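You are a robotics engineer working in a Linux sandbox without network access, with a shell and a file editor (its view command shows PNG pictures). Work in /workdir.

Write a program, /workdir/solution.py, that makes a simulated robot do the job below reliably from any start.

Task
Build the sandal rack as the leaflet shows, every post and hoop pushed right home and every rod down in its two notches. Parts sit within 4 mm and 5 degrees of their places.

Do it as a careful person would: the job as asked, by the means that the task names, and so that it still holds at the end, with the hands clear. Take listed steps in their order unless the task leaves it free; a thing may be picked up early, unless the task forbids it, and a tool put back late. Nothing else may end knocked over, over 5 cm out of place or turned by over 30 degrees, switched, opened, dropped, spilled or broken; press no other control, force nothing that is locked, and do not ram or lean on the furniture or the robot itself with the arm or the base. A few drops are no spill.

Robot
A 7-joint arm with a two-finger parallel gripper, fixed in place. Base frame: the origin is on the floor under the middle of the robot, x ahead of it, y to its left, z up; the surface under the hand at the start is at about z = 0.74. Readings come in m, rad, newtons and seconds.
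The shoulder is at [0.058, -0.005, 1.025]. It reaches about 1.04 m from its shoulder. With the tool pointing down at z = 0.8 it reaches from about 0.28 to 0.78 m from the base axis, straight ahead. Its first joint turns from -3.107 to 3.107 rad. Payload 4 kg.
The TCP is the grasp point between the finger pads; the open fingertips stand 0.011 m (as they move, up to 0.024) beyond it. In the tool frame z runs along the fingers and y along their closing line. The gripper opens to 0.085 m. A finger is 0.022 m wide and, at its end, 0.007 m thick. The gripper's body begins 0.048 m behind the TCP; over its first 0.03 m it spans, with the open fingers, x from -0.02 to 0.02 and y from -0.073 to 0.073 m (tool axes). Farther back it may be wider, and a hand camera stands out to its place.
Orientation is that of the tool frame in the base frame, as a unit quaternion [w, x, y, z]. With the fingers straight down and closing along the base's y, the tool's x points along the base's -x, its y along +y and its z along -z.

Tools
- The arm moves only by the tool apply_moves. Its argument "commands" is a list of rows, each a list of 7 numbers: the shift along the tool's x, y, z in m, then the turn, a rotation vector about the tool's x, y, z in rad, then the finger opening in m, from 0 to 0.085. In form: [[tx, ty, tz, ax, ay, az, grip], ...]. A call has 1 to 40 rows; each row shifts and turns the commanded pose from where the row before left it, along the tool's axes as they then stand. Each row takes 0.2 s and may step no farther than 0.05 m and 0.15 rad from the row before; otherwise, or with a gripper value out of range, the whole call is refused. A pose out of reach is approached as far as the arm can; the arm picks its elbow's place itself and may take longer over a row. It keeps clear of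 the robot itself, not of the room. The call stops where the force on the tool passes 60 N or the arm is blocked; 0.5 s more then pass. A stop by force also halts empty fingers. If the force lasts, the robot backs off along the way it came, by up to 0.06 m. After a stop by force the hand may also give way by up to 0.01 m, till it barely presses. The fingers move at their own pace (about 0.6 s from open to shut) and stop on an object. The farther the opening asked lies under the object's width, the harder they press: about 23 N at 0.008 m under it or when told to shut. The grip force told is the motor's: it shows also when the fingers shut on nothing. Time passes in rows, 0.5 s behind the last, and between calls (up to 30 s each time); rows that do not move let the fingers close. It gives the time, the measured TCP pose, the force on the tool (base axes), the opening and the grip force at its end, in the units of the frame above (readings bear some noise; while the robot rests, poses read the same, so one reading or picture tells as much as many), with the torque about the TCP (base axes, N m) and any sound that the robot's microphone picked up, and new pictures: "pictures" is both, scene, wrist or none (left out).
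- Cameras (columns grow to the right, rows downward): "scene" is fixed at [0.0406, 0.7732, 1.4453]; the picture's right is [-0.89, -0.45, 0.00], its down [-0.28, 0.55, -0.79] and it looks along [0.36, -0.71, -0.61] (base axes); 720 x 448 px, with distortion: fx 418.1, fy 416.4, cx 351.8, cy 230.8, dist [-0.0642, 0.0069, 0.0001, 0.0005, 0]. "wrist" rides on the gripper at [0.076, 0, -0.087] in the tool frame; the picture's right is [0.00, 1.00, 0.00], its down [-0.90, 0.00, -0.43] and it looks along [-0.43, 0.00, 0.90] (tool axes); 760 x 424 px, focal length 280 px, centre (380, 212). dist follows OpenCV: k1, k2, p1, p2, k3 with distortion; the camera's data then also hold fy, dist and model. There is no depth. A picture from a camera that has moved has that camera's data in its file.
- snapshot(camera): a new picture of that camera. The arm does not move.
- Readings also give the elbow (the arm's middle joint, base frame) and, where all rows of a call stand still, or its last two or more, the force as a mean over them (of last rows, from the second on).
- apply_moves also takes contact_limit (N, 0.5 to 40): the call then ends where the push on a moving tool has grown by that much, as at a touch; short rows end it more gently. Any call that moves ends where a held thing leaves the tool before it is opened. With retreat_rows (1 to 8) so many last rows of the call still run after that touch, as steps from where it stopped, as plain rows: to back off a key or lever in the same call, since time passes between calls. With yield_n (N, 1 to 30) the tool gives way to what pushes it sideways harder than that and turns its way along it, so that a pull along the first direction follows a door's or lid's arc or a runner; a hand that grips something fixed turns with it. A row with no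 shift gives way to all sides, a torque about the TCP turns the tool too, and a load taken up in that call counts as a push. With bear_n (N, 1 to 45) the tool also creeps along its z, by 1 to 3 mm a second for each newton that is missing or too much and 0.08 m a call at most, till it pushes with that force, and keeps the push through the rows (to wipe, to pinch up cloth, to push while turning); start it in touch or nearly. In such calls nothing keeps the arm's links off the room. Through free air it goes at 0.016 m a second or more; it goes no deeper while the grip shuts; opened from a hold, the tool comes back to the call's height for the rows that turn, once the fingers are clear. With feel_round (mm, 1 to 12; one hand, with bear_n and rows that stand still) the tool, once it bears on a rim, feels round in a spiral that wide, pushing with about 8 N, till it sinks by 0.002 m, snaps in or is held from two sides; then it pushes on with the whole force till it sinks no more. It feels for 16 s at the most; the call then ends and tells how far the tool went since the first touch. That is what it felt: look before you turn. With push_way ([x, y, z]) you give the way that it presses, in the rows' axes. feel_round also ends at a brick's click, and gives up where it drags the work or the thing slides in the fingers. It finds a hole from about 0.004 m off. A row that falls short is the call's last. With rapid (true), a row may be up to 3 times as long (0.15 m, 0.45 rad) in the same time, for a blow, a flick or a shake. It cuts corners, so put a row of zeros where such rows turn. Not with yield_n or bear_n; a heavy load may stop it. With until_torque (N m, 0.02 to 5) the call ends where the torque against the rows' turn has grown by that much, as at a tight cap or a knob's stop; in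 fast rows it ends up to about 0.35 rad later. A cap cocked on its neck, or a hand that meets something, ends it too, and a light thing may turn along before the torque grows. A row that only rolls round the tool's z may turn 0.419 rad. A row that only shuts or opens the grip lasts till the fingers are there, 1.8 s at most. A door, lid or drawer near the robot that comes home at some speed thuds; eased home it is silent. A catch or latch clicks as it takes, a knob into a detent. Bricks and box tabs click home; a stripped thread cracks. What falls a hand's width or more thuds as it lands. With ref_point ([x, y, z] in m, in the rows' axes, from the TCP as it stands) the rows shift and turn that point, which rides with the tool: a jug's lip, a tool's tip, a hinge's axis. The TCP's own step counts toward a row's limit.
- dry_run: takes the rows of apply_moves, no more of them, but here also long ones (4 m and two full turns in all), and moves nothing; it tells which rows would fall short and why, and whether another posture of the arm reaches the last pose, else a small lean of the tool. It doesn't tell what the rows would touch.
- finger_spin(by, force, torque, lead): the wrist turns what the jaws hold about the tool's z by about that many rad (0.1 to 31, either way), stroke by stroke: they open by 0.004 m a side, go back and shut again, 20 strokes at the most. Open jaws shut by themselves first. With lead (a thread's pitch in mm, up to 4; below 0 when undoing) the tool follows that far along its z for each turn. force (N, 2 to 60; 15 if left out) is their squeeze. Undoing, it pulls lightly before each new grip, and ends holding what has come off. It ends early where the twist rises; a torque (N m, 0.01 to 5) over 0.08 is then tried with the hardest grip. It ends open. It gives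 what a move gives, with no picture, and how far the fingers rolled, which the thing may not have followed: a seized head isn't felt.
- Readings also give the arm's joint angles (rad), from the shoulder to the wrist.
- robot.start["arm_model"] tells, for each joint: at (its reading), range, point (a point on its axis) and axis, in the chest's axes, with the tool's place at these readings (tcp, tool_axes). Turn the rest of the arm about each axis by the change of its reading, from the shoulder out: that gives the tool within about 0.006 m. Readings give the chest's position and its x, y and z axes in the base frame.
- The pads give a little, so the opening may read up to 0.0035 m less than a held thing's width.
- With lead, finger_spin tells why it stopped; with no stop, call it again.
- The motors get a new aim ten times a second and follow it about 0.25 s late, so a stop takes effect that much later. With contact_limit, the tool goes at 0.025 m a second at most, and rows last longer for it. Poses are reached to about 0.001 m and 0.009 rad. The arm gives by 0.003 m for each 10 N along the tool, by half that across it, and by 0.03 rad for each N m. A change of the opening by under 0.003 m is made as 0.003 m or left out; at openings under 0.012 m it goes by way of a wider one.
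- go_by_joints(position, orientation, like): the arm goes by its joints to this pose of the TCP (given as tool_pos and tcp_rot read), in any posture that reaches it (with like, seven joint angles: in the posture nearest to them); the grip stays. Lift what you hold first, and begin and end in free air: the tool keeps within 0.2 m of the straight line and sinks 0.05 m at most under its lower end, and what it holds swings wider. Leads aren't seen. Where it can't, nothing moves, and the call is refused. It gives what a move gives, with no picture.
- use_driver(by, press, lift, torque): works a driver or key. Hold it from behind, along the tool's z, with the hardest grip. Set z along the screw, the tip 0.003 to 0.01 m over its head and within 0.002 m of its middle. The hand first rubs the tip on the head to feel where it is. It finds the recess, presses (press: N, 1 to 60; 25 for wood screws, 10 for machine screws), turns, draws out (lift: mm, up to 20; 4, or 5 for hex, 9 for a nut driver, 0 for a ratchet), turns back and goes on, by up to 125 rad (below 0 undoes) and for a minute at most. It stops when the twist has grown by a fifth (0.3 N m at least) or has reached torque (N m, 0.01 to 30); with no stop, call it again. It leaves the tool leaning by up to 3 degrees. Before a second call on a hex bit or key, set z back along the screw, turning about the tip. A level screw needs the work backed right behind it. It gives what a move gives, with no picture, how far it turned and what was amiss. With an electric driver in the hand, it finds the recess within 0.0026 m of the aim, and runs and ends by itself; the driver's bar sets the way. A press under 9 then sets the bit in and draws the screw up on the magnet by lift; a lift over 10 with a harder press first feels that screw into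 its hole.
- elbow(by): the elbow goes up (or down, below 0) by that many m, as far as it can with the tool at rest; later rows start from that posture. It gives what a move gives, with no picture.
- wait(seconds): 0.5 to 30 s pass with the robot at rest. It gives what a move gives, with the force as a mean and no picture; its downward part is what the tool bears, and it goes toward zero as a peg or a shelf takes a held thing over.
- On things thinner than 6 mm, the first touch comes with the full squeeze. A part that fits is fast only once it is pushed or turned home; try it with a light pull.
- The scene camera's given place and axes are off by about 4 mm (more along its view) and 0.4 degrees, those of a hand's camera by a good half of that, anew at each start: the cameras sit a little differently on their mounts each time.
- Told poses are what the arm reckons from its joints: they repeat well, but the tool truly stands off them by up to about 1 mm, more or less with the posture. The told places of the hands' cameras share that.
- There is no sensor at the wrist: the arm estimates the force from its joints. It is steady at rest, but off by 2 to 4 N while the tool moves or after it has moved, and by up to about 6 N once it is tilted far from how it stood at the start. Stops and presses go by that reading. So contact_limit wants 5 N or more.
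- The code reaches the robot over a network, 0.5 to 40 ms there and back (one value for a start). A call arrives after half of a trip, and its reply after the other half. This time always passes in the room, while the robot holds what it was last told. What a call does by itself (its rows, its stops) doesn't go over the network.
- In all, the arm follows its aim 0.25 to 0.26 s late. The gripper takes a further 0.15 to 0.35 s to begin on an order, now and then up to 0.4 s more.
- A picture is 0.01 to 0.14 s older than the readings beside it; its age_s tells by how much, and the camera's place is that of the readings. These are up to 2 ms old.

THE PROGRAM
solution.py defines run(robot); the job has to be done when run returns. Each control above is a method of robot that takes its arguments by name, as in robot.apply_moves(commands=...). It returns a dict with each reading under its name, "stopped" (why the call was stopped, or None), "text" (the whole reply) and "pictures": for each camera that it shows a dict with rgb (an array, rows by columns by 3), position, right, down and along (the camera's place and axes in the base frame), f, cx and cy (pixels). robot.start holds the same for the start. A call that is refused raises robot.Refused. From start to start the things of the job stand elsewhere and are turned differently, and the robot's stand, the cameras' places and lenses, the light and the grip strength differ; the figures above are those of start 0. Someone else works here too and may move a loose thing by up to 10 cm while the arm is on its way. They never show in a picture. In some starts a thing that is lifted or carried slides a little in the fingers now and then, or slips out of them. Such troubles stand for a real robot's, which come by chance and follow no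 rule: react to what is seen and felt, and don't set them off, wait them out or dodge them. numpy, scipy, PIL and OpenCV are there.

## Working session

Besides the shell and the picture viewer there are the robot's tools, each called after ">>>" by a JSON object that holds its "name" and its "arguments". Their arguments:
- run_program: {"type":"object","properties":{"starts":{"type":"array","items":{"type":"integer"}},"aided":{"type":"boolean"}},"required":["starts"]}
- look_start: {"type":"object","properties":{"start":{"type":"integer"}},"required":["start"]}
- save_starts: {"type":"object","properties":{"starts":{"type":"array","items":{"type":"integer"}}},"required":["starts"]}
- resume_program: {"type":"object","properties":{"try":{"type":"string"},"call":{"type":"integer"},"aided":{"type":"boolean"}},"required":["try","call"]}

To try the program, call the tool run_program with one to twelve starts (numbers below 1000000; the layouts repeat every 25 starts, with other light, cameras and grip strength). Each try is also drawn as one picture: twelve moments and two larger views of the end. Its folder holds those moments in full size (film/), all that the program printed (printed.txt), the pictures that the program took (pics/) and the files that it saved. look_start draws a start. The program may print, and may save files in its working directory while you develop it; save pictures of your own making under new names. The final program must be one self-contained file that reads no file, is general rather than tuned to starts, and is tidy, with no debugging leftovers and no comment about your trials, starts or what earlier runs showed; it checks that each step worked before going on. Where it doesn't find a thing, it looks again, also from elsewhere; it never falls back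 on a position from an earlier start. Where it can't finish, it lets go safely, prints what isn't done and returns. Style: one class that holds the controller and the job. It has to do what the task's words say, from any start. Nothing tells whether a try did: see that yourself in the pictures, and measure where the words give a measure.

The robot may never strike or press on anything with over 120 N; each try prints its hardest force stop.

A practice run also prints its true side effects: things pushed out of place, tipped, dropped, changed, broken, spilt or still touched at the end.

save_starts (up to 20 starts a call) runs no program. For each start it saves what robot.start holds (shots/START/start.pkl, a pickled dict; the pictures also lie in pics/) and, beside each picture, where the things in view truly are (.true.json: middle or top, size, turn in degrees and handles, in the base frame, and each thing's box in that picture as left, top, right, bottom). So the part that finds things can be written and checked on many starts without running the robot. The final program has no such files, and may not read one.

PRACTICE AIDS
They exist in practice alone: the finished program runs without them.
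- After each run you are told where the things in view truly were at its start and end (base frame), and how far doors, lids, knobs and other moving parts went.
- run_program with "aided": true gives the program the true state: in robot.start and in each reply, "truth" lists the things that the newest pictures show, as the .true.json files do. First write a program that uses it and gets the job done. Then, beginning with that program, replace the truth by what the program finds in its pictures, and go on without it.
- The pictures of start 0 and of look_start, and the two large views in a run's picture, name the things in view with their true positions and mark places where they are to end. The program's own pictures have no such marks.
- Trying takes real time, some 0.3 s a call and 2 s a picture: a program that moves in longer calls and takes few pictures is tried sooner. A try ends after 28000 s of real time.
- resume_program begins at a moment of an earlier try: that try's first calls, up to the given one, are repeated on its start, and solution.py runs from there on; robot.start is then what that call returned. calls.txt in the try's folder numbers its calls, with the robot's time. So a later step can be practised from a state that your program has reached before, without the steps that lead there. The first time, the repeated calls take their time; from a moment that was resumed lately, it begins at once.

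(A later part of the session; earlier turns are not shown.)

```bash
cd /workdir; ls; wc -l src/*.py; cat src/a_head.py src/b_move.py
```

```text
dev
pics
runs
shots
solution.py
src
start0
  340 src/a_head.py
  113 src/b_move.py
  214 src/c_see.py
  271 src/d_find.py
  182 src/e_plan.py
  312 src/f_job.py
    8 src/z_tail.py
 1440 total
"""Builds the sandal rack in the leaflet's order: 4 posts, 2 rails, 3 rods, the same again, 2 hoops.

All parts are found with the wrist camera by matching their outlines. A part is measured where it
lies, again in the fingers before it is fitted, and once more after it has been let go.
Poses are 4 x 4 matrices in metres. A part's own x runs along its length.
"""
from contextlib import suppress
from itertools import product
from operator import attrgetter, itemgetter
from types import SimpleNamespace as Record

import cv2
import numpy as np
from numpy.linalg import inv, norm
from scipy.ndimage import gaussian_filter, map_coordinates
from scipy.optimize import least_squares
from scipy.spatial import KDTree
from scipy.spatial.distance import cdist
from scipy.spatial.transform import Rotation

MM, PI, BOTH = 0.001, np.pi, (-1, 1)
X, Y, Z = np.eye(3)


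# -------------------------------------------------------------------- geometry

def pose(shift=(0, 0, 0), turn=(0, 0, 0)):
    T = np.eye(4)
    T[:3, :3] = cv2.Rodrigues(np.array(turn, float))[0]
    T[:3, 3] = shift
    return T


def rotvec(T):
    return Rotation.from_matrix(T[:3, :3]).as_rotvec()


def moved(T, points):
    return np.asarray(points) @ T[:3, :3].T + T[:3, 3]


def raised(T, height):
    return pose(height * Z) @ T


def unit(v):
    return v / np.maximum(norm(v, axis=-1, keepdims=True), 1e-12)


def swing(a, b):
    """The shortest turn from one direction to another, as a rotation vector."""
    return unit(np.cross(a, b)) * np.arctan2(norm(np.cross(a, b)), np.dot(a, b))


def circle(centre, axis, radius, count=32):
    """Points of a circle, and the directions from its centre to them."""
    u = unit(np.cross(axis, Y))
    angle = np.linspace(0, 2 * PI, count, endpoint=False)[:, None]
    spokes = np.cos(angle) * u + np.sin(angle) * np.cross(axis, u)
    return centre + radius * spokes, spokes


def lathe(centre, axis, profile):
    """Points of a turned solid; the profile lists (way along the axis, radius)."""
    return np.vstack([circle(centre + way * axis, axis, r)[0] for way, r in profile])


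def block(xs, ys, zs, bevel=0.0):
    points = np.array(list(product(xs, ys, zs)), float)
    inward = -np.sign(points - points.mean(0)) * bevel
    return np.vstack([points + inward * (1 - keep) for keep in np.eye(3)]) if bevel else points


def corners(boxes):
    return np.vstack([block(*box.T) for box in boxes])


def skin(box):
    """Points all over a box."""
    points = block(*(np.linspace(a, b, int((b - a) / 0.009) + 2) for a, b in box.T))
    return points[((points == box[0]) | (points == box[1])).any(1)]


def distances(points, boxes):
    """How far each point lies outside the nearest box."""
    return norm(points[:, None] - np.clip(points[:, None], boxes[:, 0], boxes[:, 1]), axis=2).min(1)


DOWN, UPRIGHT = pose(turn=PI * X), pose(turn=-PI / 2 * Y)

# -------------------------------------------------------------------- the arm

SHOULDER, UPPER_ARM, FOREARM, HAND = np.array((0.06, 0, 1.025)), 0.4208, 0.3143, 0.3095
NEAREST, FARTHEST, MOST_BEND, OPEN = 0.245, 0.722, 1.98, 0.085


def from_polar(radius, bearing, height, lean_x=0.0, lean_y=0.0, spin=0.0):
    """A tool pose as seen from the shoulder; with no spin the camera faces away from the robot."""
    arm = pose(SHOULDER * (1, 1, 0), bearing * Z) @ pose((radius, 0, height), (lean_x, lean_y, 0))
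    return arm @ pose(turn=spin * Z) @ DOWN


def to_polar(T):
    x, y, _ = T[:3, 3] - SHOULDER
    local = pose(turn=-np.arctan2(y, x) * Z) @ T @ DOWN
    lean = swing(Z, local[:3, 2])
    return np.array((np.hypot(x, y), np.arctan2(y, x), T[2, 3], *lean[:2], rotvec(pose(turn=-lean) @ local)[2]))


def wrist_of(T):
    return T[:3, 3] - HAND * T[:3, 2] - SHOULDER


def posture(T):
    """With the elbow up: where it is, from the shoulder, and the three angles of the wrist."""
    wrist = wrist_of(T)
    reach, side = norm(wrist), unit(np.cross(Z, wrist))
    along = (UPPER_ARM ** 2 - FOREARM ** 2 + reach ** 2) / (2 * reach)
    elbow = (along * wrist + np.sqrt(max(UPPER_ARM ** 2 - along ** 2, 0)) * np.cross(wrist, side)) / reach
    forearm = unit(wrist - elbow)
    R = np.array((np.cross(forearm, side), -side, forearm)) @ T[:3, :3]
    return elbow, (np.arctan2(-R[1, 2], -R[0, 2]), np.arccos(min(R[2, 2], 1)), np.arctan2(-R[2, 1], R[2, 0]))


def within_reach(T):
    """The pose, shifted on the level toward the robot or away from it, and leant, as far as the arm needs."""
    for _ in range(30):
        wrist = wrist_of(T)
        level = wrist * (1, 1, 0)
        low, high = (np.sqrt(max(limit ** 2 - wrist[2] ** 2, 0.03)) for limit in (NEAREST, FARTHEST))
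        T = pose(unit(level) * np.clip(norm(level), low, high) - level) @ T
        elbow, (_, bend, _) = posture(T)
        if bend < MOST_BEND:
            break
        T = T @ pose(turn=0.02 * unit(np.cross(Z, (wrist_of(T) - elbow) @ T[:3, :3])))
    return T


def tip_reach(gap):
    """How far the fingertips stand beyond the TCP; they swing forward as they close."""
    return np.sqrt(0.0575 ** 2 - (gap / 2 - 0.0057) ** 2) - 0.0333


def hand_boxes(gap):
    """Fingers and links, then palm, wrist and camera, as boxes in the tool frame."""
    tip, half = tip_reach(gap) / MM, gap / 2 / MM
    knuckle = half + 31
    steps = [(11, half, half + 8, 0, 10), (11, half, half + 12, 10, 22), (11, half, half + 18, 22, 38),
             (15, half + 1, half + 26, 38, 45), (20, min(half, 30), knuckle + 1, 45, 60),
             (20, min(half, 18), max(knuckle, (knuckle + 68) / 2), 60, 75), (20, 6, max(knuckle, 67), 75, 105)]
    boxes = [((-w, min(i * a, i * b), tip - top), (w, max(i * a, i * b), tip - low))
             for w, a, b, low, top in steps for i in BOTH]
    boxes += [((-31, -38, -85), (31, 38, -63)), ((-44, -44, -310), (44, 44, -85)),
              ((44, -24, -125), (104, 24, -72)), ((44, -48, -190), (85, 48, -145))]
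    return np.array(boxes) * MM


# -------------------------------------------------------------------- the kit, in mm and degrees

# Colour weights that tell an edge's inner side from its outer one. Chrome may differ in any way.
TEAL, DARK, LIGHT = (-0.8, 0.56, 0.24), (-0.58, -0.58, -0.58), (0, 1, 0)
SHEEN, CHROME = (-0.3, 0, 0.95), (0, 0, 0)
SOCKETS = [np.array((160 * i, 85 * j, 0)) for i, j in product(BOTH, BOTH)]
STAND_HOLES = [np.array((x, 27 * j, 0)) for x, j in product((-75, -25, 25, 75), BOTH)]
NOTCHES = (-50, 0, 50)


def shape(solids, rims=(), creases=(), bulk=None, spacing=0.015, enough=0.42, **traits):
    """A kind of thing: convex solids (points, colour), and the sharp edges on its faces.

    A rim is (centre, face normal, radius, colour); a crease is (one end, other end, outward).
    bulk lists the pieces that it is made of, if it is hollow within its outline.
    The thing counts as seen where at least the share "enough" of its edge points is found.
    """
    marks = []
    for centre, face, radius, colour in rims:
        marks += [(p * MM, out, face, colour) for p, out in zip(*circle(centre, face, radius, 40))]
    for one, other, out in creases:
        marks += [(p * MM, out, Z, DARK) for p in np.linspace(one, other, 8)]
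    bounds = np.array([(points.min(0), points.max(0)) for points, _ in solids]) * MM
    boxes = np.array([(points.min(0), points.max(0)) for points in bulk]) * MM if bulk else bounds
    return Record(solids=[(points * MM, colour) for points, colour in solids], bounds=bounds, boxes=boxes,
                  marks=np.array(marks, float).reshape(-1, 4, 3), skin=np.vstack([skin(box) for box in boxes]),
                  spacing=spacing, enough=enough, afar=0.24, **traits)


def spine(*joints):
    """Points along a chain of straight lines in the x-z plane, about a centimetre apart."""
    joints = np.insert(joints, 1, 0, axis=1)
    return np.vstack([np.linspace(a, b, int(norm(b - a) / 10) + 1) for a, b in zip(joints, joints[1:])]) * MM


def lying(height, *rolls):
    return [pose(height * MM * Z, np.radians(roll) * X) for roll in rolls]


def grasps(width, places, bites, pitches, rolls, frame=pose(), slack=20, rough=False):
    """Grasps across a frame's x axis. The tables give a cost for each place along that axis, for how
    far the fingertips go past it, and for the hand's pitch along it and its roll round it.
    A rough grasp is only good for laying a part down elsewhere."""
    found = []
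    for choice in product(places.items(), bites.items(), pitches.items(), rolls.items()):
        (along, bite, pitch, roll), costs = zip(*choice)
        pitch = np.radians(pitch)
        tips = pose(MM * (along * X + np.sign(np.cos(pitch)) * (11 * abs(np.sin(pitch)) - bite) * Z), pitch * Y)
        tool = frame @ pose(turn=np.radians(roll) * X) @ tips @ DOWN @ pose(-tip_reach(width * MM) * Z)
        found.append(Record(tool=tool, frame=frame @ pose(along * MM * X), cost=sum(costs), rough=rough,
                            width=width * MM, opening=(width + slack) * MM))
    return found


def handling(count, rolls, feet, tops, *families):
    """How a part is handled: its symmetries, where it is seated and pressed, and its grasps."""
    twins = [pose(turn=flip * Z) @ pose(turn=2 * PI * k / rolls * X) for flip in (0, PI) for k in range(rolls)]
    return dict(count=count, twins=twins, feet=np.array(feet) * MM, tops=np.array(tops) * MM, grasps=sum(families, []))


def either_way(costs):
    return {i * value: cost for value, cost in costs.items() for i in BOTH}


def make_kit():
    tray = np.vstack([lathe((182 * i, 107 * j, 0), Z, ((1, 8), (13, 8))) for i, j in product(BOTH, BOTH)])
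    sockets = [lathe(c, Z, ((5, 13), (31, 13))) for c in SOCKETS]
    walls = [block((i * x, i * 190), (i * y, i * 115), (0, 13)) for x, y in ((185, -115), (-190, 110)) for i in BOTH]
    post = ((-60, 6.2), (-52, 8), (52, 8), (60, 6.2))
    rail = [block((i * a, i * b), (-13, 13), (low, 22), 0.8)
            for i in BOTH for a, b, low in ((6.5, 43.5, -4), (56.5, 74, -4), (72, 98, -22))]
    bend = [circle((60 + 25 * np.sin(a), 0, 25 * np.cos(a) - 25), (np.cos(a), 0, -np.sin(a)), 7.8)[0]
            for a in np.linspace(0, PI / 2, 6)] + [lathe(85 * X, Z, ((-62, 7.8), (-70, 6.2)))]
    rings = [ring * (-1, 1, 1) for ring in bend[::-1]] + bend
    legs = [pose(85 * MM * X) @ UPRIGHT @ pose(turn=i * PI / 2 * X) for i in BOTH]
    foot = pose((0.085, 0, -0.022), PI / 2 * Z) @ DOWN
    pad = np.vstack([block((-w - 0.2, w - 0.2), (42.5, 49.5), (-26, z)) for w, z in ((11, 7.5), (8, 10.5))])
    straight, shallow = {0: 0}, {6: 0, 4.5: 1}
    pitches = either_way({0: 0, 12: 0.2, 24: 0.4, 36: 0.6, 48: 0.8})
    return {
        "base": shape(
            [(tray, DARK)] + [(points, TEAL) for points in sockets],
            [(c + 31 * Z, Z, r, colour) for c in SOCKETS for r, colour in ((13.1, LIGHT), (8, DARK))],
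            bulk=[block((-190, 190), (-115, 115), (0, 5))] + walls + sockets,
            spacing=0.04, rests=lying(0, 0), play=(0.004, 0.004, 0, 0, 0, 0.015)),
        "post": shape(
            [(lathe(0, X, post), SHEEN)], [(60 * i * X, i * X, 6.2, CHROME) for i in BOTH],
            enough=0.58, rests=[raised(UPRIGHT, 0.066)] + lying(10, 0), play=(0.003, 0.003, 0.003, 0, 0.02, 0.02),
            core=spine((-55, 0), (55, 0)),
            **handling(8, 16, [-60 * X], [60 * X],
                       grasps(16, {22: 0}, {11: 0}, {90: 0, 78: 1, 102: 1}, straight),
                       grasps(16, {26: 2}, {17: 0}, dict.fromkeys((54, 66, 114, 126), 0), straight),
                       grasps(16, {40: 3}, shallow, either_way({30: 0, 42: 0, 54: 0}), straight, rough=True),
                       grasps(16, either_way({0: 3, 30: 4}), shallow, pitches, straight, rough=True))),
        "rail": shape(
            [(points, TEAL) for points in rail + [block((-74, 74), (-13, 13), (-4, 12), 0.8)]],
            [((85 * i, 0, 22 * j), j * Z, 8.1, DARK) for i, j in product(BOTH, BOTH)],
            [((n + 6.5 * i, -10, 22), (n + 6.5 * i, 10, 22), i * X) for n in NOTCHES for i in BOTH],
            rests=lying(22, 0, 180) + lying(13, 90, -90), play=(0.003, 0.003, 0.002, 0.005, 0.005, 0.02),
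            core=spine((-88, -14), (-88, 5), (88, 5), (88, -14)),
            turns=np.linspace(-0.2 * Y, 0.2 * Y, 3), wobble=(0.002, 0.0005, 0.003, 0.01, 0.06, 0.004),
            **handling(4, 1, [(85 * i, 0, -22) for i in BOTH], [(68 * i, 0, 22) for i in BOTH],
                       grasps(26, either_way({0: 0, 25: 2, 40: 4}), {5: 0, -3: 1, -10: 3}, pitches, straight),
                       grasps(26, either_way({25: 2, 60: 4}), {10: 0, 5: 1}, {**pitches, 60: 2, -60: 2},
                              either_way({0: 0, 15: 0.5, 30: 1, 40: 2, 90: 0}), pose(0.009 * Z), 28, rough=True),
                       grasps(26, {0: 6}, {13: 0}, pitches, straight, foot, rough=True),
                       grasps(37, {0: 12}, {8: 0}, pitches, straight, pose((0.025, 0, 0.022), PI / 2 * Z), 5.5))),
        "rod": shape(
            [(lathe(0, X, ((-176.5, 6), (176.5, 6))), SHEEN)]
            + [(lathe(0, i * X, ((176.5, 9), (183.5, 9), (184.5, 8))), DARK) for i in BOTH],
            spacing=0.03, rests=lying(15, 0), play=(0.004, 0.003, 0.003, 0, 0.02, 0.02),
            core=spine((-172, 0), (172, 0)),
            **handling(6, 30, [160 * i * X for i in BOTH], [160 * i * X for i in BOTH],
                       grasps(12, either_way({0: 0, 15: 2, 30: 4}), {13: 0, 10: 0.5, 6.5: 1}, pitches, straight),
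                       grasps(12, either_way({a: a / 20 for a in range(45, 160, 15)}), {10: 0, 6.5: 1}, pitches,
                              straight, rough=True))),
        "hoop": shape(
            [(np.vstack(pair), TEAL) for pair in zip(rings, rings[1:])],
            enough=0.55, rests=lying(76, 0) + lying(9, 90, -90), play=(0.003, 0.003, 0.003, 0.03, 0.01, 0.02),
            core=spine((-85, -65), (-85, -17), (-68, 0), (68, 0), (85, -17), (85, -65)),
            turns=np.linspace(-0.3 * X, 0.3 * X, 9), wobble=(0, 0.0005, 0.003, 0.015, 0.002, 0.01),
            **handling(2, 1, [(85 * i, 0, -70) for i in BOTH], [(55 * i, 0, 8) for i in BOTH],
                       grasps(16, straight, {20: 0, 6: 3}, {pitch: 3 * cost for pitch, cost in pitches.items()},
                              either_way({0: 0.5, 10: 0, 20: 0.5})),
                       grasps(16, {0: 3}, shallow, pitches, either_way(dict.fromkeys((45, 70, 90, 110, 150), 0)),
                              rough=True),
                       *(grasps(16, {-38: 3}, shallow, {**pitches, 56: 1}, straight, leg, rough=True)
                         for leg in legs))),
        "open pads": shape([(pad * (1, i, 1), CHROME) for i in BOTH]),
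        "post end": shape([(lathe(0, X, ((-62.5, 6.2), (-54, 8), (-25, 8))), CHROME)], spacing=0.003),
        "eight posts": shape(
            [(lathe(c + 66 * Z, Z, ((-36, 8),) + post[2:]), CHROME) for c in STAND_HOLES],
            [(c + 126 * Z, Z, 6.2, CHROME) for c in STAND_HOLES],
            rests=lying(0, 0), play=(0.002, 0.002, 0.001, 0, 0, 0.03)),
        "post stand": shape([(block((-100, 100), (-52, 52), (0, 30)), CHROME)]),
        "rod cradle": shape([(block((-65, 205), (y - 8, y + 8), (0, 20)), CHROME) for y in (710, 910)]),
        "hoop stand": shape([(block((-110, 110), (-25, 25), (-76, -54)), CHROME)]),
    }


def make_steps():
    """The leaflet: for each step the kind of part, how deep it sinks in, and its places on the base."""
    steps = []
    for tier in (0, 124):
        steps += [("post", 20 if tier else 26, [pose(MM * (c + (65 + tier) * Z)) @ UPRIGHT for c in SOCKETS]),
                  ("rail", 20, [pose(MM * (160 * i * X + (127 + tier) * Z), PI / 2 * Z) for i in BOTH]),
                  ("rod", 11, [pose(MM * (n * Y + (144 + tier) * Z)) for n in NOTCHES])]
    return steps + [("hoop", 20, [pose(MM * (160 * i * X + 323 * Z), PI / 2 * Z) for i in BOTH])]


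KIT, STEPS, PLASTIC = make_kit(), make_steps(), ("rail", "hoop")
CELL, CHART_CORNER, CHART_SIZE = 0.002, (0.1, -0.95), (430, 900)
# The post stand is screwed to the bench. From it: the wall, the top, its bare part (any turn), the strip in which
# the leaflet stands, and the notches of the rods' cradle.
WALL, BENCH_TOP, BARE_TOP = -0.275, ((-0.135, -0.28), (0.59, 1.07)), ((-0.03, -0.12, -PI), (0.25, 0.52, PI))
LEAFLET = np.array(((0.27, 0.13, 0), (0.41, 0.72, 0.03)))
CRADLE = [pose((x, 0.81, 0.018), PI / 2 * Z) for x in np.linspace(-0.042, 0.183, 6)]
POST_ON_STAND = raised(UPRIGHT, 0.09)
# Where the way into a slot is tried, in turn: shifts along the base's x and y, and a turn about the upright.
PECKS_ROUND = [0 * X, 0 * X] + [p for k in (1, 2) for p in circle(0, Z, 0.0014 * k, 6 * k)[0]]
PECKS_ALONG = [k * 0.003 * X for k in (0, 0, 1, -1, 2, -2, 3, -3)]
PECKS_PAIRED = [i * MM * np.array(p) for p in ((0, 0, 0), (2, 0, 0), (0, 2, 0), (1.4, 0, 16), (1.4, 0, -16),
                                               (3.6, 0, 0), (0, 3.6, 0)) for i in BOTH]
PECKS = {"post": PECKS_ROUND, "rod": PECKS_ALONG, "rail": PECKS_PAIRED, "hoop": PECKS_PAIRED}
# From where a held part's slot is looked at, along the tool's axes.
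OUTLOOKS = {"post": [0 * X], "rod": [0.09 * X], **dict.fromkeys(PLASTIC, (0.07 * Y, -0.07 * Y))}
SURVEY = ((0.42, 1.0), (0.45, 0.5), (0.66, 0.4), (0.47, 0), (0.45, -0.5), (0.68, -0.45), (0.72, -0.8), (0.52, -1.05))


class RackBuilder:
    """Drives the arm and builds the rack. A step that fails raises RuntimeError with the reason."""

    def __init__(self, robot):
        self.robot = robot
        self.random = np.random.default_rng(0)
        self.mount, self.camera_seats = np.eye(4), []
        self.table, self.jaws, self.rounds = 0.74, OPEN, -1
        self.things, self.in_stand, self.missed, self.lost_at = [], [], [], {kind: [] for kind in KIT}
        self.base, self.bench, self.held, self.grasp = None, None, None, None
        self.slots = [Record(step=step, kind=kind, depth=depth * MM, place=place, sway=0 * X, cost=0, part=None,
                             sure=True, tries=0)
                      for step, (kind, depth, places) in enumerate(STEPS, 2) for place in places]
        self.read(robot.start)

    # ---------------------------------------------------------------- moving

    def read(self, reply):
        self.tool = pose(reply["tool_pos"], Rotation.from_quat(np.roll(reply["tcp_rot"], -1)).as_rotvec())
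        self.gap, self.stopped = reply["finger_gap"], reply["stopped"]
        self.elbow, self.twist = reply["elbow"] - SHOULDER, reply["joint angles"][2]
        picture = (reply.get("pictures") or {}).get("wrist")
        if picture:
            axes = np.transpose([picture[name] for name in ("right", "down", "along")])
            told = pose(picture["position"], rotvec(axes))
            self.camera_seats.append(inv(self.tool) @ told)
            self.tool = told @ inv(np.mean(self.camera_seats, 0))
            image = cv2.GaussianBlur(picture["rgb"].astype(np.float32), (0, 0), 0.7)
            self.view = Record(told=told, tool=self.tool, image=image, level=float(np.median(image)), f=picture["f"],
                               centre=np.array((picture["cx"], picture["cy"])) - 0.5, gap=self.gap,
                               size=np.array(image.shape[1::-1]), held=self.held)

    def send(self, poses, look=False, **options):
        """Runs the tool through the poses, and notices if the part in the fingers is gone."""
        steps = [inv(a) @ b for a, b in zip([self.tool] + poses, poses + poses[-1:])]
        rows = [[*step[:3, 3].tolist(), *rotvec(step).tolist(), float(self.jaws)] for step in steps]
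        for k in range(0, len(rows), 40):
            self.read(self.robot.apply_moves(commands=rows[k:k + 40], pictures="wrist" if look else "none", **options))
            if self.stopped:
                break
        if self.held and (self.gap < self.grasp.width / 2 or "left the tool" in str(self.stopped)):
            part, self.held = self.held, None
            self.lost_at[part.kind].append(self.tool[:3, 3])
            raise RuntimeError(f"a {part.kind} slipped out of the fingers")

    def line(self, target, step=0.03):
        shift, turn = (target - self.tool)[:3, 3], rotvec(inv(self.tool) @ target)
        count = int(max(norm(shift) / step, norm(turn) / 0.1)) + 1
        return [pose(shift * k / count) @ self.tool @ pose(turn=turn * k / count) for k in range(1, count + 1)]

    def move(self, poses, look=False):
        """A move through free air."""
        self.send(poses, look)
        if norm((self.tool - poses[-1])[:3, 3]) > 0.02:
            raise RuntimeError(f"the arm fell short ({self.stopped})")

    def probe(self, target, force, step=0.002, look=False):
        """A slow move that ends at a touch; tells whether it got there. The force is noisy, so it tries twice."""
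        for _ in range(2):
            self.send(self.line(target, step), look, contact_limit=force)
            if not self.stopped:
                break
        return norm((self.tool - target)[:3, 3]) < (0.003 if self.stopped else 0.012)

    def set_jaws(self, gap, look=False):
        self.jaws = gap
        self.send([self.tool], look)

    def settle(self, target, points):
        """Corrects the arm's small errors until these points of the tool frame are where they should be."""
        self.probe(target, 6, 0.003)
        for _ in range(4):
            errors = moved(target, points) - moved(self.tool, points)
            if self.stopped or abs(errors[:, :2]).max() < 0.0006:
                break
            middle = moved(self.tool, points).mean(0)
            change = pose(middle + 0.8 * errors.mean(0), 0.6 * rotvec(target @ inv(self.tool))) @ pose(-middle)
            self.move([change @ self.tool])

    def clear_height(self, poses):
        """How high the TCP must be for the hand and its load, turned like these poses, to pass over everything."""
        points = corners(hand_boxes(self.gap))
        if self.held:
            points = np.vstack([points, moved(self.held.grip, KIT[self.held.kind].skin)])
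        return self.skyline() + 0.04 - min((points @ T[2, :3]).min() for T in poses)

    def travel(self, target):
        """Goes up, round above everything at a moderate radius, and gently down; gives a picture."""
        start, end = to_polar(self.tool), to_polar(target)
        height = max(self.clear_height([from_polar(*q) for q in np.linspace(start, end, 5)]), min(start[2], end[2]))
        stops = np.array((start, start, start, end, end))
        stops[1:, 2], stops[2:4, 0] = height, np.median((start[0], end[0], 0.45))
        stops[[1, 4], 2] = np.maximum(height, (start[2], end[2]))
        poses = [within_reach(from_polar(*q)) for a, b in zip(stops, stops[1:]) for q in np.linspace(a, b, 120)]
        path = [self.tool]
        for T in poses:
            step = inv(path[-1]) @ T
            if norm(step[:3, 3]) > 0.03 or norm(rotvec(step)) > 0.09:
                path.append(T)
        arrived = height < end[2] + 0.003
        self.move(path[1:] + poses[-1:], look=arrived)
        sag = posture(self.tool)[0][2] - self.elbow[2]
        if sag > 0.015:
            self.read(self.robot.elbow(by=float(sag)))
        if (sag > 0.015 or not arrived) and not self.probe(within_reach(target), 10, 0.02, look=True):
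            raise RuntimeError("something is in the hand's way")
        return self.view

    def rise(self):
        height = self.clear_height([self.tool]) + 0.04 - self.tool[2, 3]
        if height > 0:
            self.send(self.line(within_reach(raised(self.tool, height)), 0.015))

    def unfold(self):
        """Brings the arm into the elbow-up posture in which its joints can turn far either way.

        With the upper arm upright, the shoulder can untwist without swinging the hand.
        """
        self.rise()
        bearing = float(to_polar(self.tool)[1])
        T = within_reach(from_polar(0.35, bearing, max(self.table + 0.38, self.clear_height([self.tool]) + 0.1)))
        if self.base:
            self.send(self.line(T))
        orientation = np.roll(Rotation.from_matrix(T[:3, :3]).as_quat(), 1)
        with suppress(self.robot.Refused):
            self.read(self.robot.go_by_joints(position=T[:3, 3].tolist(), orientation=orientation.tolist(),
                                              like=[bearing, 0.1, 0, 1.5, 0, 1.5, 0]))
```

```bash
cd /workdir; cat src/e_plan.py
```

```text
    # ---------------------------------------------------------------- choosing grasps

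    def obstacles(self, but=None):
        """Points on all things, and under the high ones too, since the hand comes from above."""
        clouds = [moved(thing.pose, KIT[thing.kind].skin) for thing in self.things if thing is not but]
        cloud = np.vstack(clouds + [self.table * Z])
        under = np.vstack([cloud[k::7] - 0.04 * k * Z for k in range(1, 8)])
        return np.vstack([cloud, under[under[:, 2] > self.table]])

    def skyline(self, place=0 * X, radius=np.inf):
        cloud = self.obstacles()
        return cloud[norm((cloud - place)[:, :2], axis=1) < radius, 2].max(initial=self.table + 0.13)

    @staticmethod
    def strain(T, lift):
        """How awkward it is for the arm to reach a tool pose and to rise from it; infinite if it can't."""
        reach = [norm(wrist_of(T) + height * Z) for height in (0, lift)]
        if min(reach) < NEAREST or max(reach) > FARTHEST or T[2, 2] > -0.45:
            return np.inf
        twist, bend, roll = posture(T)[1]
        if abs(twist) > 1.7 or not 0.2 < bend < MOST_BEND - 1.5 * lift or abs(roll) > 2.6:
            return np.inf
        margins = np.array(((max(reach) - 0.68) / 0.05, (0.3 - min(reach)) / 0.06, (0.5 - bend) / 0.2))
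        return 6 * (1 + T[2, 2]) + 0.1 * roll ** 2 + twist ** 2 + (np.maximum(margins, 0) ** 2).sum()

    def crowding(self, T, gap, cloud):
        """A cost for how near the hand and the arm come to anything; infinite if they would touch it."""
        boxes = hand_boxes(gap)
        if (moved(T, corners(boxes))[:, 1:] < (self.bench.pose[1, 3] + WALL, self.table + 0.0015)).any():
            return np.inf
        local = moved(inv(T), cloud)
        near = ((local > boxes.min((0, 1)) - 0.015) & (local < boxes.max((0, 1)) + 0.015)).all(1)
        room = distances(local[near], boxes).min(initial=1)
        joints, high = (0 * Z, posture(T)[0], wrist_of(T)), cloud[cloud[:, 2] > self.table + 0.1] - SHOULDER
        for a, b in zip(joints, joints[1:]):
            share = np.clip((high - a) @ (b - a) / norm(b - a) ** 2, 0, 1)
            room = min(room, (norm(high - a - np.outer(share, b - a), axis=1).min(initial=1) - 0.06) / 3)
        return np.inf if room < 0.0015 else max(0.015 / room - 1, 0)

    def stroke(self, T, shift, gap, cloud):
        """The cost of the worst place on a straight move of the hand."""
        poses = [pose(step) @ T for step in np.linspace(0 * X, shift, 8)]
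        return max(self.strain(tool, 0.07) + self.crowding(tool, gap, cloud) for tool in poses)

    def placing(self, slots, grip, gap, cloud, bound=np.inf):
        """The best of all ways to set a held part in one of the slots: cost, and its pose on the base."""
        best = (bound, None)
        for slot in slots:
            options = []
            for twin in KIT[slot.kind].twins if slot.cost < best[0] else ():
                tool = self.base.pose @ slot.place @ twin @ inv(grip)
                options.append((slot.cost + self.strain(tool, slot.depth + 0.04), slot.place @ twin, tool))
            for cost, place, tool in sorted(options, key=itemgetter(0)):
                if cost < best[0]:
                    best = min(best, (cost + self.crowding(tool, gap, cloud), place), key=itemgetter(0))
        return best

    def can_slide(self, part, shift):
        """Whether a part could be shifted in a straight line without running into anything."""
        core, others = moved(part.pose, KIT[part.kind].core), [thing for thing in self.things if thing is not part]
        room = np.array([np.min(self.gaps(core + step, others), 1) for step in np.linspace(0 * X, shift, 15)])
        return (room >= np.minimum(0.7 * room[0], 0.012)).all()

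    def way_out(self, part):
        """The lengthwise shift that gets a part out from under any rod or rail; None if there is none."""
        bars = [moved(t.pose, KIT[t.kind].core) for t in self.things if t.kind in ("rod", "rail") and t is not part]
        for length in (0, 0.04, -0.04, 0.08, -0.08, 0.13, -0.13):
            shift = np.clip(length * part.pose[:3, 0], (-1, -1, 0), (1, 1, 0.03))
            ways = np.vstack(bars + [0 * Z])[:, None] - moved(part.pose, KIT[part.kind].core) - shift
            covered = ((norm(ways[..., :2], axis=2) < 0.016 + abs(length) / 5) & (ways[..., 2] > 0.008)).any()
            if not covered and (not length or self.can_slide(part, shift)):
                return pose(shift)
        return None

    def misgiving(self, T):
        """A cost for a grasp that is like one that has missed before."""
        marks = (0.02 * Z, 0.1 * (X - Z))
        return sum(3 * np.exp(-norm(moved(T - other, marks), axis=1) / (0.015, 0.05)).sum() for other in self.missed)

    def plan_grasp(self, parts, slots, bound, interim):
        """Of all grasps on these parts, the easiest one both to take and to bring to one of the slots."""
        options = []
        for part in parts:
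            cloud, draw = self.obstacles(but=part), self.way_out(part)
            for twin, grasp in product(KIT[part.kind].twins, KIT[part.kind].grasps):
                if draw is not None and (interim or not grasp.rough):
                    tool = part.pose @ twin @ grasp.tool
                    cost = grasp.cost + part.failures + self.strain(tool, 0.14) + 100 * norm(draw[:3, 3])
                    options.append(Record(cost=cost, part=part, twin=twin, grasp=grasp, tool=tool, draw=draw,
                                          cloud=cloud, spots=interim and slots))
        best, least = Record(cost=bound, part=None), min(slot.cost for slot in slots) + 2 * interim
        for plan in sorted(options, key=attrgetter("cost")):
            if plan.cost + least >= best.cost:
                break
            grip, gap = inv(plan.grasp.tool), plan.grasp.opening
            plan.cost += self.crowding(plan.tool, gap, plan.cloud) + self.misgiving(plan.tool)
            if plan.draw[:3, 3].any():
                plan.cost += self.stroke(plan.tool, plan.draw[:3, 3], gap, plan.cloud)
            if plan.cost + least < best.cost:
                cost, place = self.placing(slots, grip, gap, plan.cloud, best.cost - plan.cost)
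                if place is not None:
                    best, plan.cost = plan, plan.cost + cost
        return best

    def free_spots(self, kind):
        """Slots in which a part could rest on the bare table, or a rod in the cradle, with room round it."""
        others = KDTree(np.vstack([self.obstacles(but=self.bench), moved(self.bench.pose, skin(LEAFLET))])[:, :2])
        spots = CRADLE
        if kind != "rod":
            spots = [pose((x, y, 0), yaw * Z) @ self.random.choice(KIT[kind].rests)
                     for x, y, yaw in self.random.uniform(*BARE_TOP, (3000, 3))]
        spots = self.bench.pose @ spots
        room = np.minimum([others.query(moved(T, KIT[kind].core)[:, :2])[0].min() for T in spots], 0.08)
        return [Record(kind=kind, pose=spots[k], place=inv(self.base.pose) @ spots[k], depth=0.03, failures=0,
                       cost=5.4 - 30 * room[k]) for k in np.argsort(-room.clip(0, 0.045))[:100] if room[k] > 0.025]

    def plan(self, parts, slot, at_once=True):
        """Plans to fit a part at once or, where that is too awkward, first to lay it down in a better way.

        A part that has fallen over may have to be laid down twice: to turn it, and to stand it up.
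        """
        goals = [slot]
        best = self.plan_grasp(parts if at_once else [], goals, np.inf, False)
        for again, bearable in enumerate((9, 22)):
            spots = self.free_spots(slot.kind) if parts and best.cost > bearable else []
            if not spots:
                break
            for spot in spots:
                spot.cost += self.plan_grasp([spot], goals, best.cost, again).cost
            goals = sorted(spots, key=attrgetter("cost"))
            best = min(best, self.plan_grasp(parts, goals, best.cost, True), key=attrgetter("cost"))
        return best if best.part else None

    def plans_to_free(self, part, slot):
        """Plans to take the uppermost parts off the rack, if the rack is what keeps the hand from a part."""
        fitted, everything = [other.part for other in self.slots], self.things
        self.things = [thing for thing in everything if all(thing is not other for other in fitted)]
        would_help, self.things = self.plan([part], slot), everything
        layers = ([other for other in self.top_tier() if other.kind == kind] for kind in ("hoop", "rod", "post", "rail"))
        uppermost = next(filter(None, layers), []) if would_help else []
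        for other in sorted(uppermost, key=lambda other: norm((other.part.pose - part.pose)[:2, 3])):
            if other.tries < 3:
                yield self.plan([other.part], other, at_once=False)

    def plans(self, slot):
        """What could be done next, the most urgent first.

        What has fallen into the rack comes out. Then goes what lies close to the rack, before that grows higher.
        """
        def within(margin, part):
            return (abs((inv(self.base.pose) @ part.pose)[:2, 3]) - margin < (0.19, 0.115)).all()

        for part in self.loose():
            if within(0, part) and part.failures < 6:
                own = self.next_slot(part.kind)
                yield self.plan([part], own, at_once=own is slot)
                yield from self.plans_to_free(part, own)
        parts = self.loose(slot.kind)
        yield self.plan([part for part in parts if within(0.07, part) and part.failures < 2], slot)
        yield self.plan(parts, slot)

    def shoves(self, part, slot):
        """Straight pushes with the shut fingertips after which a part could be taken: first and last tool pose."""
        rest, core = part.pose, moved(part.pose, KIT[part.kind].core)
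        others, everything, middle = self.obstacles(but=part), self.obstacles(), core.mean(0)
        for length, way in product((0.06, 0.12, 0.2), circle(0, Z, 1, 16)[1]):
            goal = pose(length * way) @ rest
            if self.outside(BARE_TOP, goal) > self.outside(BARE_TOP, rest) or not self.can_slide(part, length * way):
                continue
            rear = min(core[abs((core - middle) @ np.cross(Z, way)) < 0.02], key=way.dot)
            for lead, lean, spin in product((0.035, 0.06), (0, -0.4, -0.8), (0, PI / 2, -PI / 2)):
                tips = pose(middle + ((rear - middle) @ way - lead) * way) @ DOWN
                hand = from_polar(*to_polar(tips)[:3], 0, lean, spin) @ pose(-tip_reach(0) * Z)
                hand = raised(hand, rear[2] - 0.004 - moved(hand, corners(hand_boxes(0)))[:, 2].min())
                shift = (length + lead - 0.02) * way
                if self.crowding(hand, 0, everything) < np.inf and self.stroke(hand, shift, 0, others) < np.inf:
                    part.pose = goal
                    helps, part.pose = self.plan([part], slot), rest
                    if helps:
                        yield hand, pose(shift) @ hand
                    break
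```

```bash
cd /workdir; cat src/f_job.py src/z_tail.py; cat dev/build.sh
```

```text
    # ---------------------------------------------------------------- taking a part

    @staticmethod
    def backed_off(tool, way):
        """A pose upward from a grasp, along the faces of the pads."""
        return pose(way * unit(Z - tool[2, 1] * tool[:3, 1])) @ tool

    def take(self, slot):
        """Picks up a part for the slot, or moves one that lies awkwardly to a better place."""
        plan = next(filter(None, self.plans(slot)), None)
        if not plan:
            self.shove(slot)
            raise RuntimeError(f"no {slot.kind} lay where it could be taken")
        part, self.grasp, self.jaws = plan.part, plan.grasp, plan.grasp.opening
        part.pose = part.pose @ plan.twin
        part.failures += 1
        self.missed.append(plan.tool)
        view = self.travel(self.backed_off(part.pose @ self.grasp.tool, 0.07))
        if not self.still_there(part):
            raise RuntimeError(f"a {part.kind} is not where it was")
        part.pose = self.fit(part, part.views + [view, view]).pose
        self.close_on(part)
        self.missed.pop()
        if plan.draw[:3, 3].any():
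            self.probe(plan.draw @ self.tool, 8, 0.004)
        self.lift()
        if plan.spots:
            self.lay_down(plan.spots)

    def shove(self, slot):
        """Pushes a part that is hemmed in or out of reach to a better place, if there is a way."""
        for first, last in (push for part in self.loose(slot.kind) for push in self.shoves(part, slot)):
            self.jaws = 0
            self.travel(raised(first, 0.05))
            if self.probe(first, 6, 0.004):
                self.probe(last, 8, 0.003)
            return self.send(self.line(raised(self.tool, 0.06), 0.015))

    def still_there(self, part):
        """Whether the last picture agrees with where a part was seen before."""
        seen = self.recognise(part, [self.view], tuple(np.array(KIT[part.kind].play) / 3))
        gone = seen.share < 0.55 - 0.1 * min(part.failures, 3) and seen.evidence < -10
        return not gone and norm((seen.pose - part.pose)[:2, 3]) < 0.005

    def close_on(self, part):
        """Lowers the fingers round a part and shuts them; backs away if they don't get it."""
        target = part.pose @ self.grasp.tool
        if self.grasp.opening < self.grasp.width + 0.01:
            self.settle(self.backed_off(target, 0.03), [tip_reach(self.gap) * Z])
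        if self.probe(target, 8, 0.005, look=True) and self.still_there(part):
            if self.stopped:
                self.move([raised(self.tool, 0.003)])
            self.set_jaws(0)
            if self.gap > self.grasp.width - 0.004:
                part.grip, self.held = inv(self.tool) @ part.pose, part
                return self.forget(part)
            self.set_jaws(self.grasp.opening)
        self.move(self.line(self.backed_off(self.tool, 0.06), 0.015))
        raise RuntimeError(f"the fingers did not get round a {part.kind}")

    def lift(self):
        """Lifts the held part a little, and puts it down again if it doesn't sit well in the fingers."""
        part = self.held
        self.probe(raised(self.tool, 0.04), 30, 0.005, look=True)
        square = self.square_up()
        self.measure_grip([self.view])
        match = self.fit(part, [self.view], (0, 0.001, 0, 0.007, 0, 0))
        if not self.grasp.rough and (not square or match.share < 0.5 - 0.1 * part.failures):
            self.probe(raised(self.tool, -0.04), 8, 0.005)
            self.let_go()
            raise RuntimeError(f"a {part.kind} sat askew in the fingers")
        part.grip = match.pose
        self.measure_swing()

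    def square_up(self):
        """If the opening shows that the flat pads have centred and straightened the held part, takes that in."""
        if abs(self.gap - self.grasp.width) > 0.0035:
            return False
        part, frame = self.held, self.held.grip @ self.grasp.frame
        axis, middle = frame[:3, 0], frame[:3, 3]
        straight = axis * (1, 0, 1)
        if part.kind == "rail":
            axis = frame[:3, abs(frame[1, :3]).argmax()]
            straight = axis * Y
        part.grip = pose(middle * (1, 0, 1), swing(axis, straight)) @ pose(-middle) @ part.grip
        return True

    def measure_grip(self, views, least=0.003):
        """Finds whether the held part has shifted by at least so much: a rail slides or swings, a hoop slides or rolls.

        Chrome parts mirror too much of what is round them for this; their slide is found by touch.
        """
        part, feet = self.held, KIT[self.held.kind].feet
        if part.kind not in PLASTIC:
            return

        def shift(match):
            return norm((moved(match.pose, feet) - moved(part.grip, feet)) * (1, 1.5, 1), axis=1).max()

        play = KIT[part.kind].wobble
        matches = [self.fit(part, views, tuple(np.minimum(play, (0.0003, 0.0003, 0.0005, 0.003, 0.004, 0.002))))]
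        for slide, turn in product((-0.008, 0, 0.008, 0.016, 0.024), KIT[part.kind].turns):
            start = pose(-slide * self.tool[2, :3] * (1, 0, 1), turn) @ part.grip
            matches.append(self.fit(part, views, play, start))
        best = max(matches, key=lambda match: match.share - min(17 * shift(match), 0.12))
        if best.share > 0.5 and shift(best) > least:
            part.grip = best.pose
            self.square_up()

    def measure_swing(self):
        """Finds from its lower end how far a held post has swung between the pads; its slide must be known."""
        if self.held.kind == "post":
            match = self.fit(self.held, [self.view], (0, 0.0005, 0, 0.005, 0.015, 0), form=KIT["post end"])
            if match.share > 0.55:
                self.held.grip = match.pose

    def let_go(self):
        part, self.held = self.held, None
        part.pose = self.tool @ part.grip
        self.things.append(part)
        self.set_jaws(self.grasp.opening)
        if self.grasp.rough:
            self.probe(self.tool @ pose(-0.03 * Z), 8, 0.005)
        self.probe(self.backed_off(self.tool, 0.06), 20, 0.015, look=True)
        return part

    def lay_down(self, spots):
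        """Sets the held part down on the handiest of the spots, and looks how it has come to rest."""
        part, rest = self.held, self.base.pose @ self.place_among(spots)
        self.travel(raised(rest @ inv(part.grip), 0.07))
        self.square_up()
        self.measure_grip([self.view])
        self.settle(raised(rest @ inv(part.grip), 0.03), moved(part.grip, KIT[part.kind].feet))
        self.probe(raised(self.tool, -0.045), 5, 0.003)
        self.let_go()
        part.views = self.look_at(part.pose[:3, 3], 0.07)
        part.pose, part.failures = self.fit(part, part.views).pose, 0

    def lay_aside(self):
        self.lay_down(self.free_spots(self.held.kind))

    def place_among(self, slots):
        _, place = self.placing(slots, self.held.grip, self.grasp.opening, self.obstacles())
        if place is None:
            raise RuntimeError(f"a {self.held.kind} can't be set down the way it is held")
        return place

    # ---------------------------------------------------------------- fitting a part

    def errors(self, slot, T, points):
        """How far points of a part at pose T are from where they belong."""
        return moved(T, points) - moved(self.base.pose @ slot.place, points)

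    def heights(self, slot):
        """How far the feet of the held part are above their seats."""
        return self.errors(slot, self.tool @ self.held.grip, KIT[slot.kind].feet)[:, 2]

    def tool_over(self, slot, height, offset=0 * X):
        x, y, turn = slot.sway + offset
        return self.base.pose @ pose((x, y, height)) @ slot.place @ pose(turn=turn * Z) @ inv(self.held.grip)

    def line_up(self, slot, least=0.003):
        """Brings the held part over its slot; measures both from where it hides little, and on the way down."""
        slot.place = self.place_among([slot])
        above = self.tool_over(slot, slot.depth + 0.045)
        views = [self.travel(pose(above[:3, :3] @ outlook * (1, 1, 0)) @ above) for outlook in OUTLOOKS[slot.kind]]
        self.measure_grip(views, least)
        self.measure_rack(views)
        self.move(self.line(self.tool_over(slot, slot.depth + 0.04), 0.015))
        self.probe(self.tool_over(slot, slot.depth + 0.012), 6, 0.004, look=True)
        self.measure_rack(views + [self.view])
        if slot.kind == "hoop":
            self.measure_sway(slot, views)

    def measure_sway(self, slot, views):
        """The top rails have some play along the rods: finds how far the one under a hoop's slot is off."""
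        rails = [other.part for other in self.top_tier() if other.kind == "rail"]
        rail = min(rails, key=lambda rail: norm((rail.pose - self.tool)[:3, 3]))
        match = self.fit(rail, views, (0.001, 0.002, 0.001, 0.003, 0.003, 0.01))
        shift = (inv(self.base.pose) @ (match.pose - rail.pose))[:2, 3]
        slot.sway = np.r_[shift, rotvec(inv(rail.pose) @ match.pose)[2]] * (match.share > 0.5)

    def peck(self, slot, offset):
        """One try at the way in; tells whether the part got to its seat. A rod is only laid in, the rest is pushed."""
        entry = 0.008 if slot.kind == "hoop" else 0.004
        self.settle(self.tool_over(slot, slot.depth + 0.003, offset), moved(self.held.grip, KIT[slot.kind].feet))
        self.probe(raised(self.tool, -0.003 - 2 * entry), 5)
        if self.heights(slot).max() > slot.depth - entry:
            return False
        seat = raised(self.tool, -self.heights(slot).mean())
        self.probe(raised(seat, 0 if slot.kind == "rod" else -0.008), 12, 0.003, look=slot.kind in PLASTIC)
        borne = self.stopped or self.tool[2, 3] > seat[2, 3] - 0.0055
        self.measure_grip([self.view])
        return borne and self.heights(slot).max() < 0.35 * slot.depth

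    def feel_rim(self, slot):
        """Sets the held part lightly on the rim beside its slot, to learn how far down it hangs and to level it."""
        self.probe(raised(self.tool, slot.depth + 0.004), 20, 0.005)
        self.move(self.line(self.tool_over(slot, self.heights(slot).mean(), 0.012 * Y), 0.006))
        if self.probe(self.tool_over(slot, slot.depth - 0.025, 0.012 * Y), 5):
            raise RuntimeError(f"no rim was felt under a {slot.kind}")
        sag = self.heights(slot).mean() - slot.depth
        self.held.grip = inv(self.tool) @ raised(self.tool @ self.held.grip, -sag)

    def insert(self, slot):
        """Feels for the way into the slot, at places ever farther from where it was seen."""
        for count, offset in enumerate(PECKS[slot.kind]):
            if self.peck(slot, offset):
                return
            if count % 7 == 0 or slot.kind == "hoop":
                self.feel_rim(slot)
            clear = raised(self.tool, 0.008 + max(slot.depth - self.heights(slot).min(), 0))
            if slot.kind in PLASTIC:
                self.probe(raised(clear, 0.012), 20, 0.005)
                self.line_up(slot, least=0)
            else:
                self.probe(clear, 20, 0.005, look=True)
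                self.measure_swing()
                self.measure_rack([self.view])
        raise RuntimeError(f"a {slot.kind} would not go in")

    def inspect(self, slot, part):
        """Measures a fitted part from two sides; gives how far it is aside and how far it stands proud."""
        tops, first = KIT[part.kind].tops, self.view
        radius, bearing, height = to_polar(pose(moved(self.base.pose @ slot.place, tops).mean(0)) @ DOWN)[:3]
        spin = to_polar(self.tool)[5]
        part.views = [first, self.travel(from_polar(radius, bearing, height + 0.1, spin=spin - np.sign(spin) * PI / 2))]
        self.measure_rack(part.views)
        starts = [raised(self.base.pose @ slot.place, share * slot.depth) for share in (0, 0.5, 1)]
        match = max((self.fit(part, part.views, start=start) for start in starts),
                    key=lambda m: m.evidence - 3 * norm(self.errors(slot, m.pose, tops).mean(0)) / MM)
        if match.share < 0.5:
            return np.inf, np.inf
        part.pose = match.pose
        errors = self.errors(slot, part.pose, tops)
        return norm(errors[:, :2].mean(0)), errors[:, 2].max()

    def press(self, part, hand):
        """Pushes on the top of a part with the shut fingertips, the hand turned as given."""
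        self.jaws = 0
        fingertip = moved(hand, (-0.007 * np.clip(20 * hand[2, 0], -1, 1), 0, tip_reach(0)))
        for top in moved(part.pose, KIT[part.kind].tops):
            touch = pose(top - fingertip) @ hand
            self.travel(raised(touch, 0.01))
            self.probe(raised(touch, -0.03), 35)
            self.send(self.line(raised(self.tool, 0.07), 0.015))
        self.set_jaws(self.grasp.opening, look=True)

    def fill(self, slot):
        """Fits the held part and checks it. One that sits wrong counts as loose, and is taken again."""
        self.line_up(slot)
        self.insert(slot)
        if slot.sway.any():
            upright = self.tool_over(slot, 0, -slot.sway) @ inv(self.tool_over(slot, 0))
            self.probe(raised(upright @ self.tool, 0.002), 8)
        hand = self.tool
        part = self.let_go()
        aside, proud = self.inspect(slot, part)
        if proud > 0.003 and aside < 0.004 and part.kind != "rod":
            self.press(part, hand)
            aside, proud = self.inspect(slot, part)
        slot.sure = max(aside, proud) < (0.007 if part.kind == "rod" else 0.0038)
        slot.tries += 1
        if not slot.sure and slot.tries < 3:
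            raise RuntimeError(f"a {part.kind} does not sit right")
        slot.part = part

    # ---------------------------------------------------------------- the job

    def build(self):
        """Fills slot after slot. At the start, after a setback and at the end it looks at everything anew."""
        setbacks, known = 0, False
        for _ in range(4 * len(self.slots)):
            try:
                if not self.base or setbacks > 1 or abs(self.twist) > 0.9:
                    self.unfold()
                if not known:
                    self.take_stock()
                if self.held:
                    self.lay_aside()
                slot = self.next_slot()
                if not slot:
                    return
                self.take(slot)
                if self.held:
                    self.fill(slot)
                setbacks, known = 0, bool(self.next_slot())
            except (RuntimeError, self.robot.Refused) as trouble:
                print(f"Setback: {trouble}.")
                setbacks, known = setbacks + 1, False
                if setbacks > 6:
                    return

    def finish(self):
        """Leaves the hand empty and clear of everything, and tells what is not done."""
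        for step in (self.lay_aside, self.set_down, self.rise):
            try:
                if self.held or step == self.rise:
                    step()
            except (RuntimeError, self.robot.Refused) as trouble:
                print(f"Setback: {trouble}.")
        for slot in self.slots:
            if not slot.part or not slot.sure:
                print(f"Not {'confirmed' if slot.part else 'done'}: a {slot.kind} of step {slot.step}.")
        if all(slot.part and slot.sure for slot in self.slots):
            print("The rack is built.")

    def set_down(self):
        """Lowers the held part onto whatever is under it."""
        self.probe(raised(self.tool, self.table - self.tool[2, 3]), 6, 0.004)
        self.let_go()


def run(robot):
    builder = RackBuilder(robot)
    try:
        builder.build()
    finally:
        builder.finish()
#!/bin/bash
# usage: build.sh [STOP_AT]  (dev build with hooks) | build.sh final
cd /workdir; cat src/*.py > solution.py
if [ "$1" != final ]; then cat dev/hooks.py >> solution.py; echo "STOP_AT = ${1:-99}; DROPS = ${2:-[]}" >> solution.py; fi
python3 -c "import ast;ast.parse(open('solution.py').read());exec(open('solution.py').read())"; wc -l solution.py
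```

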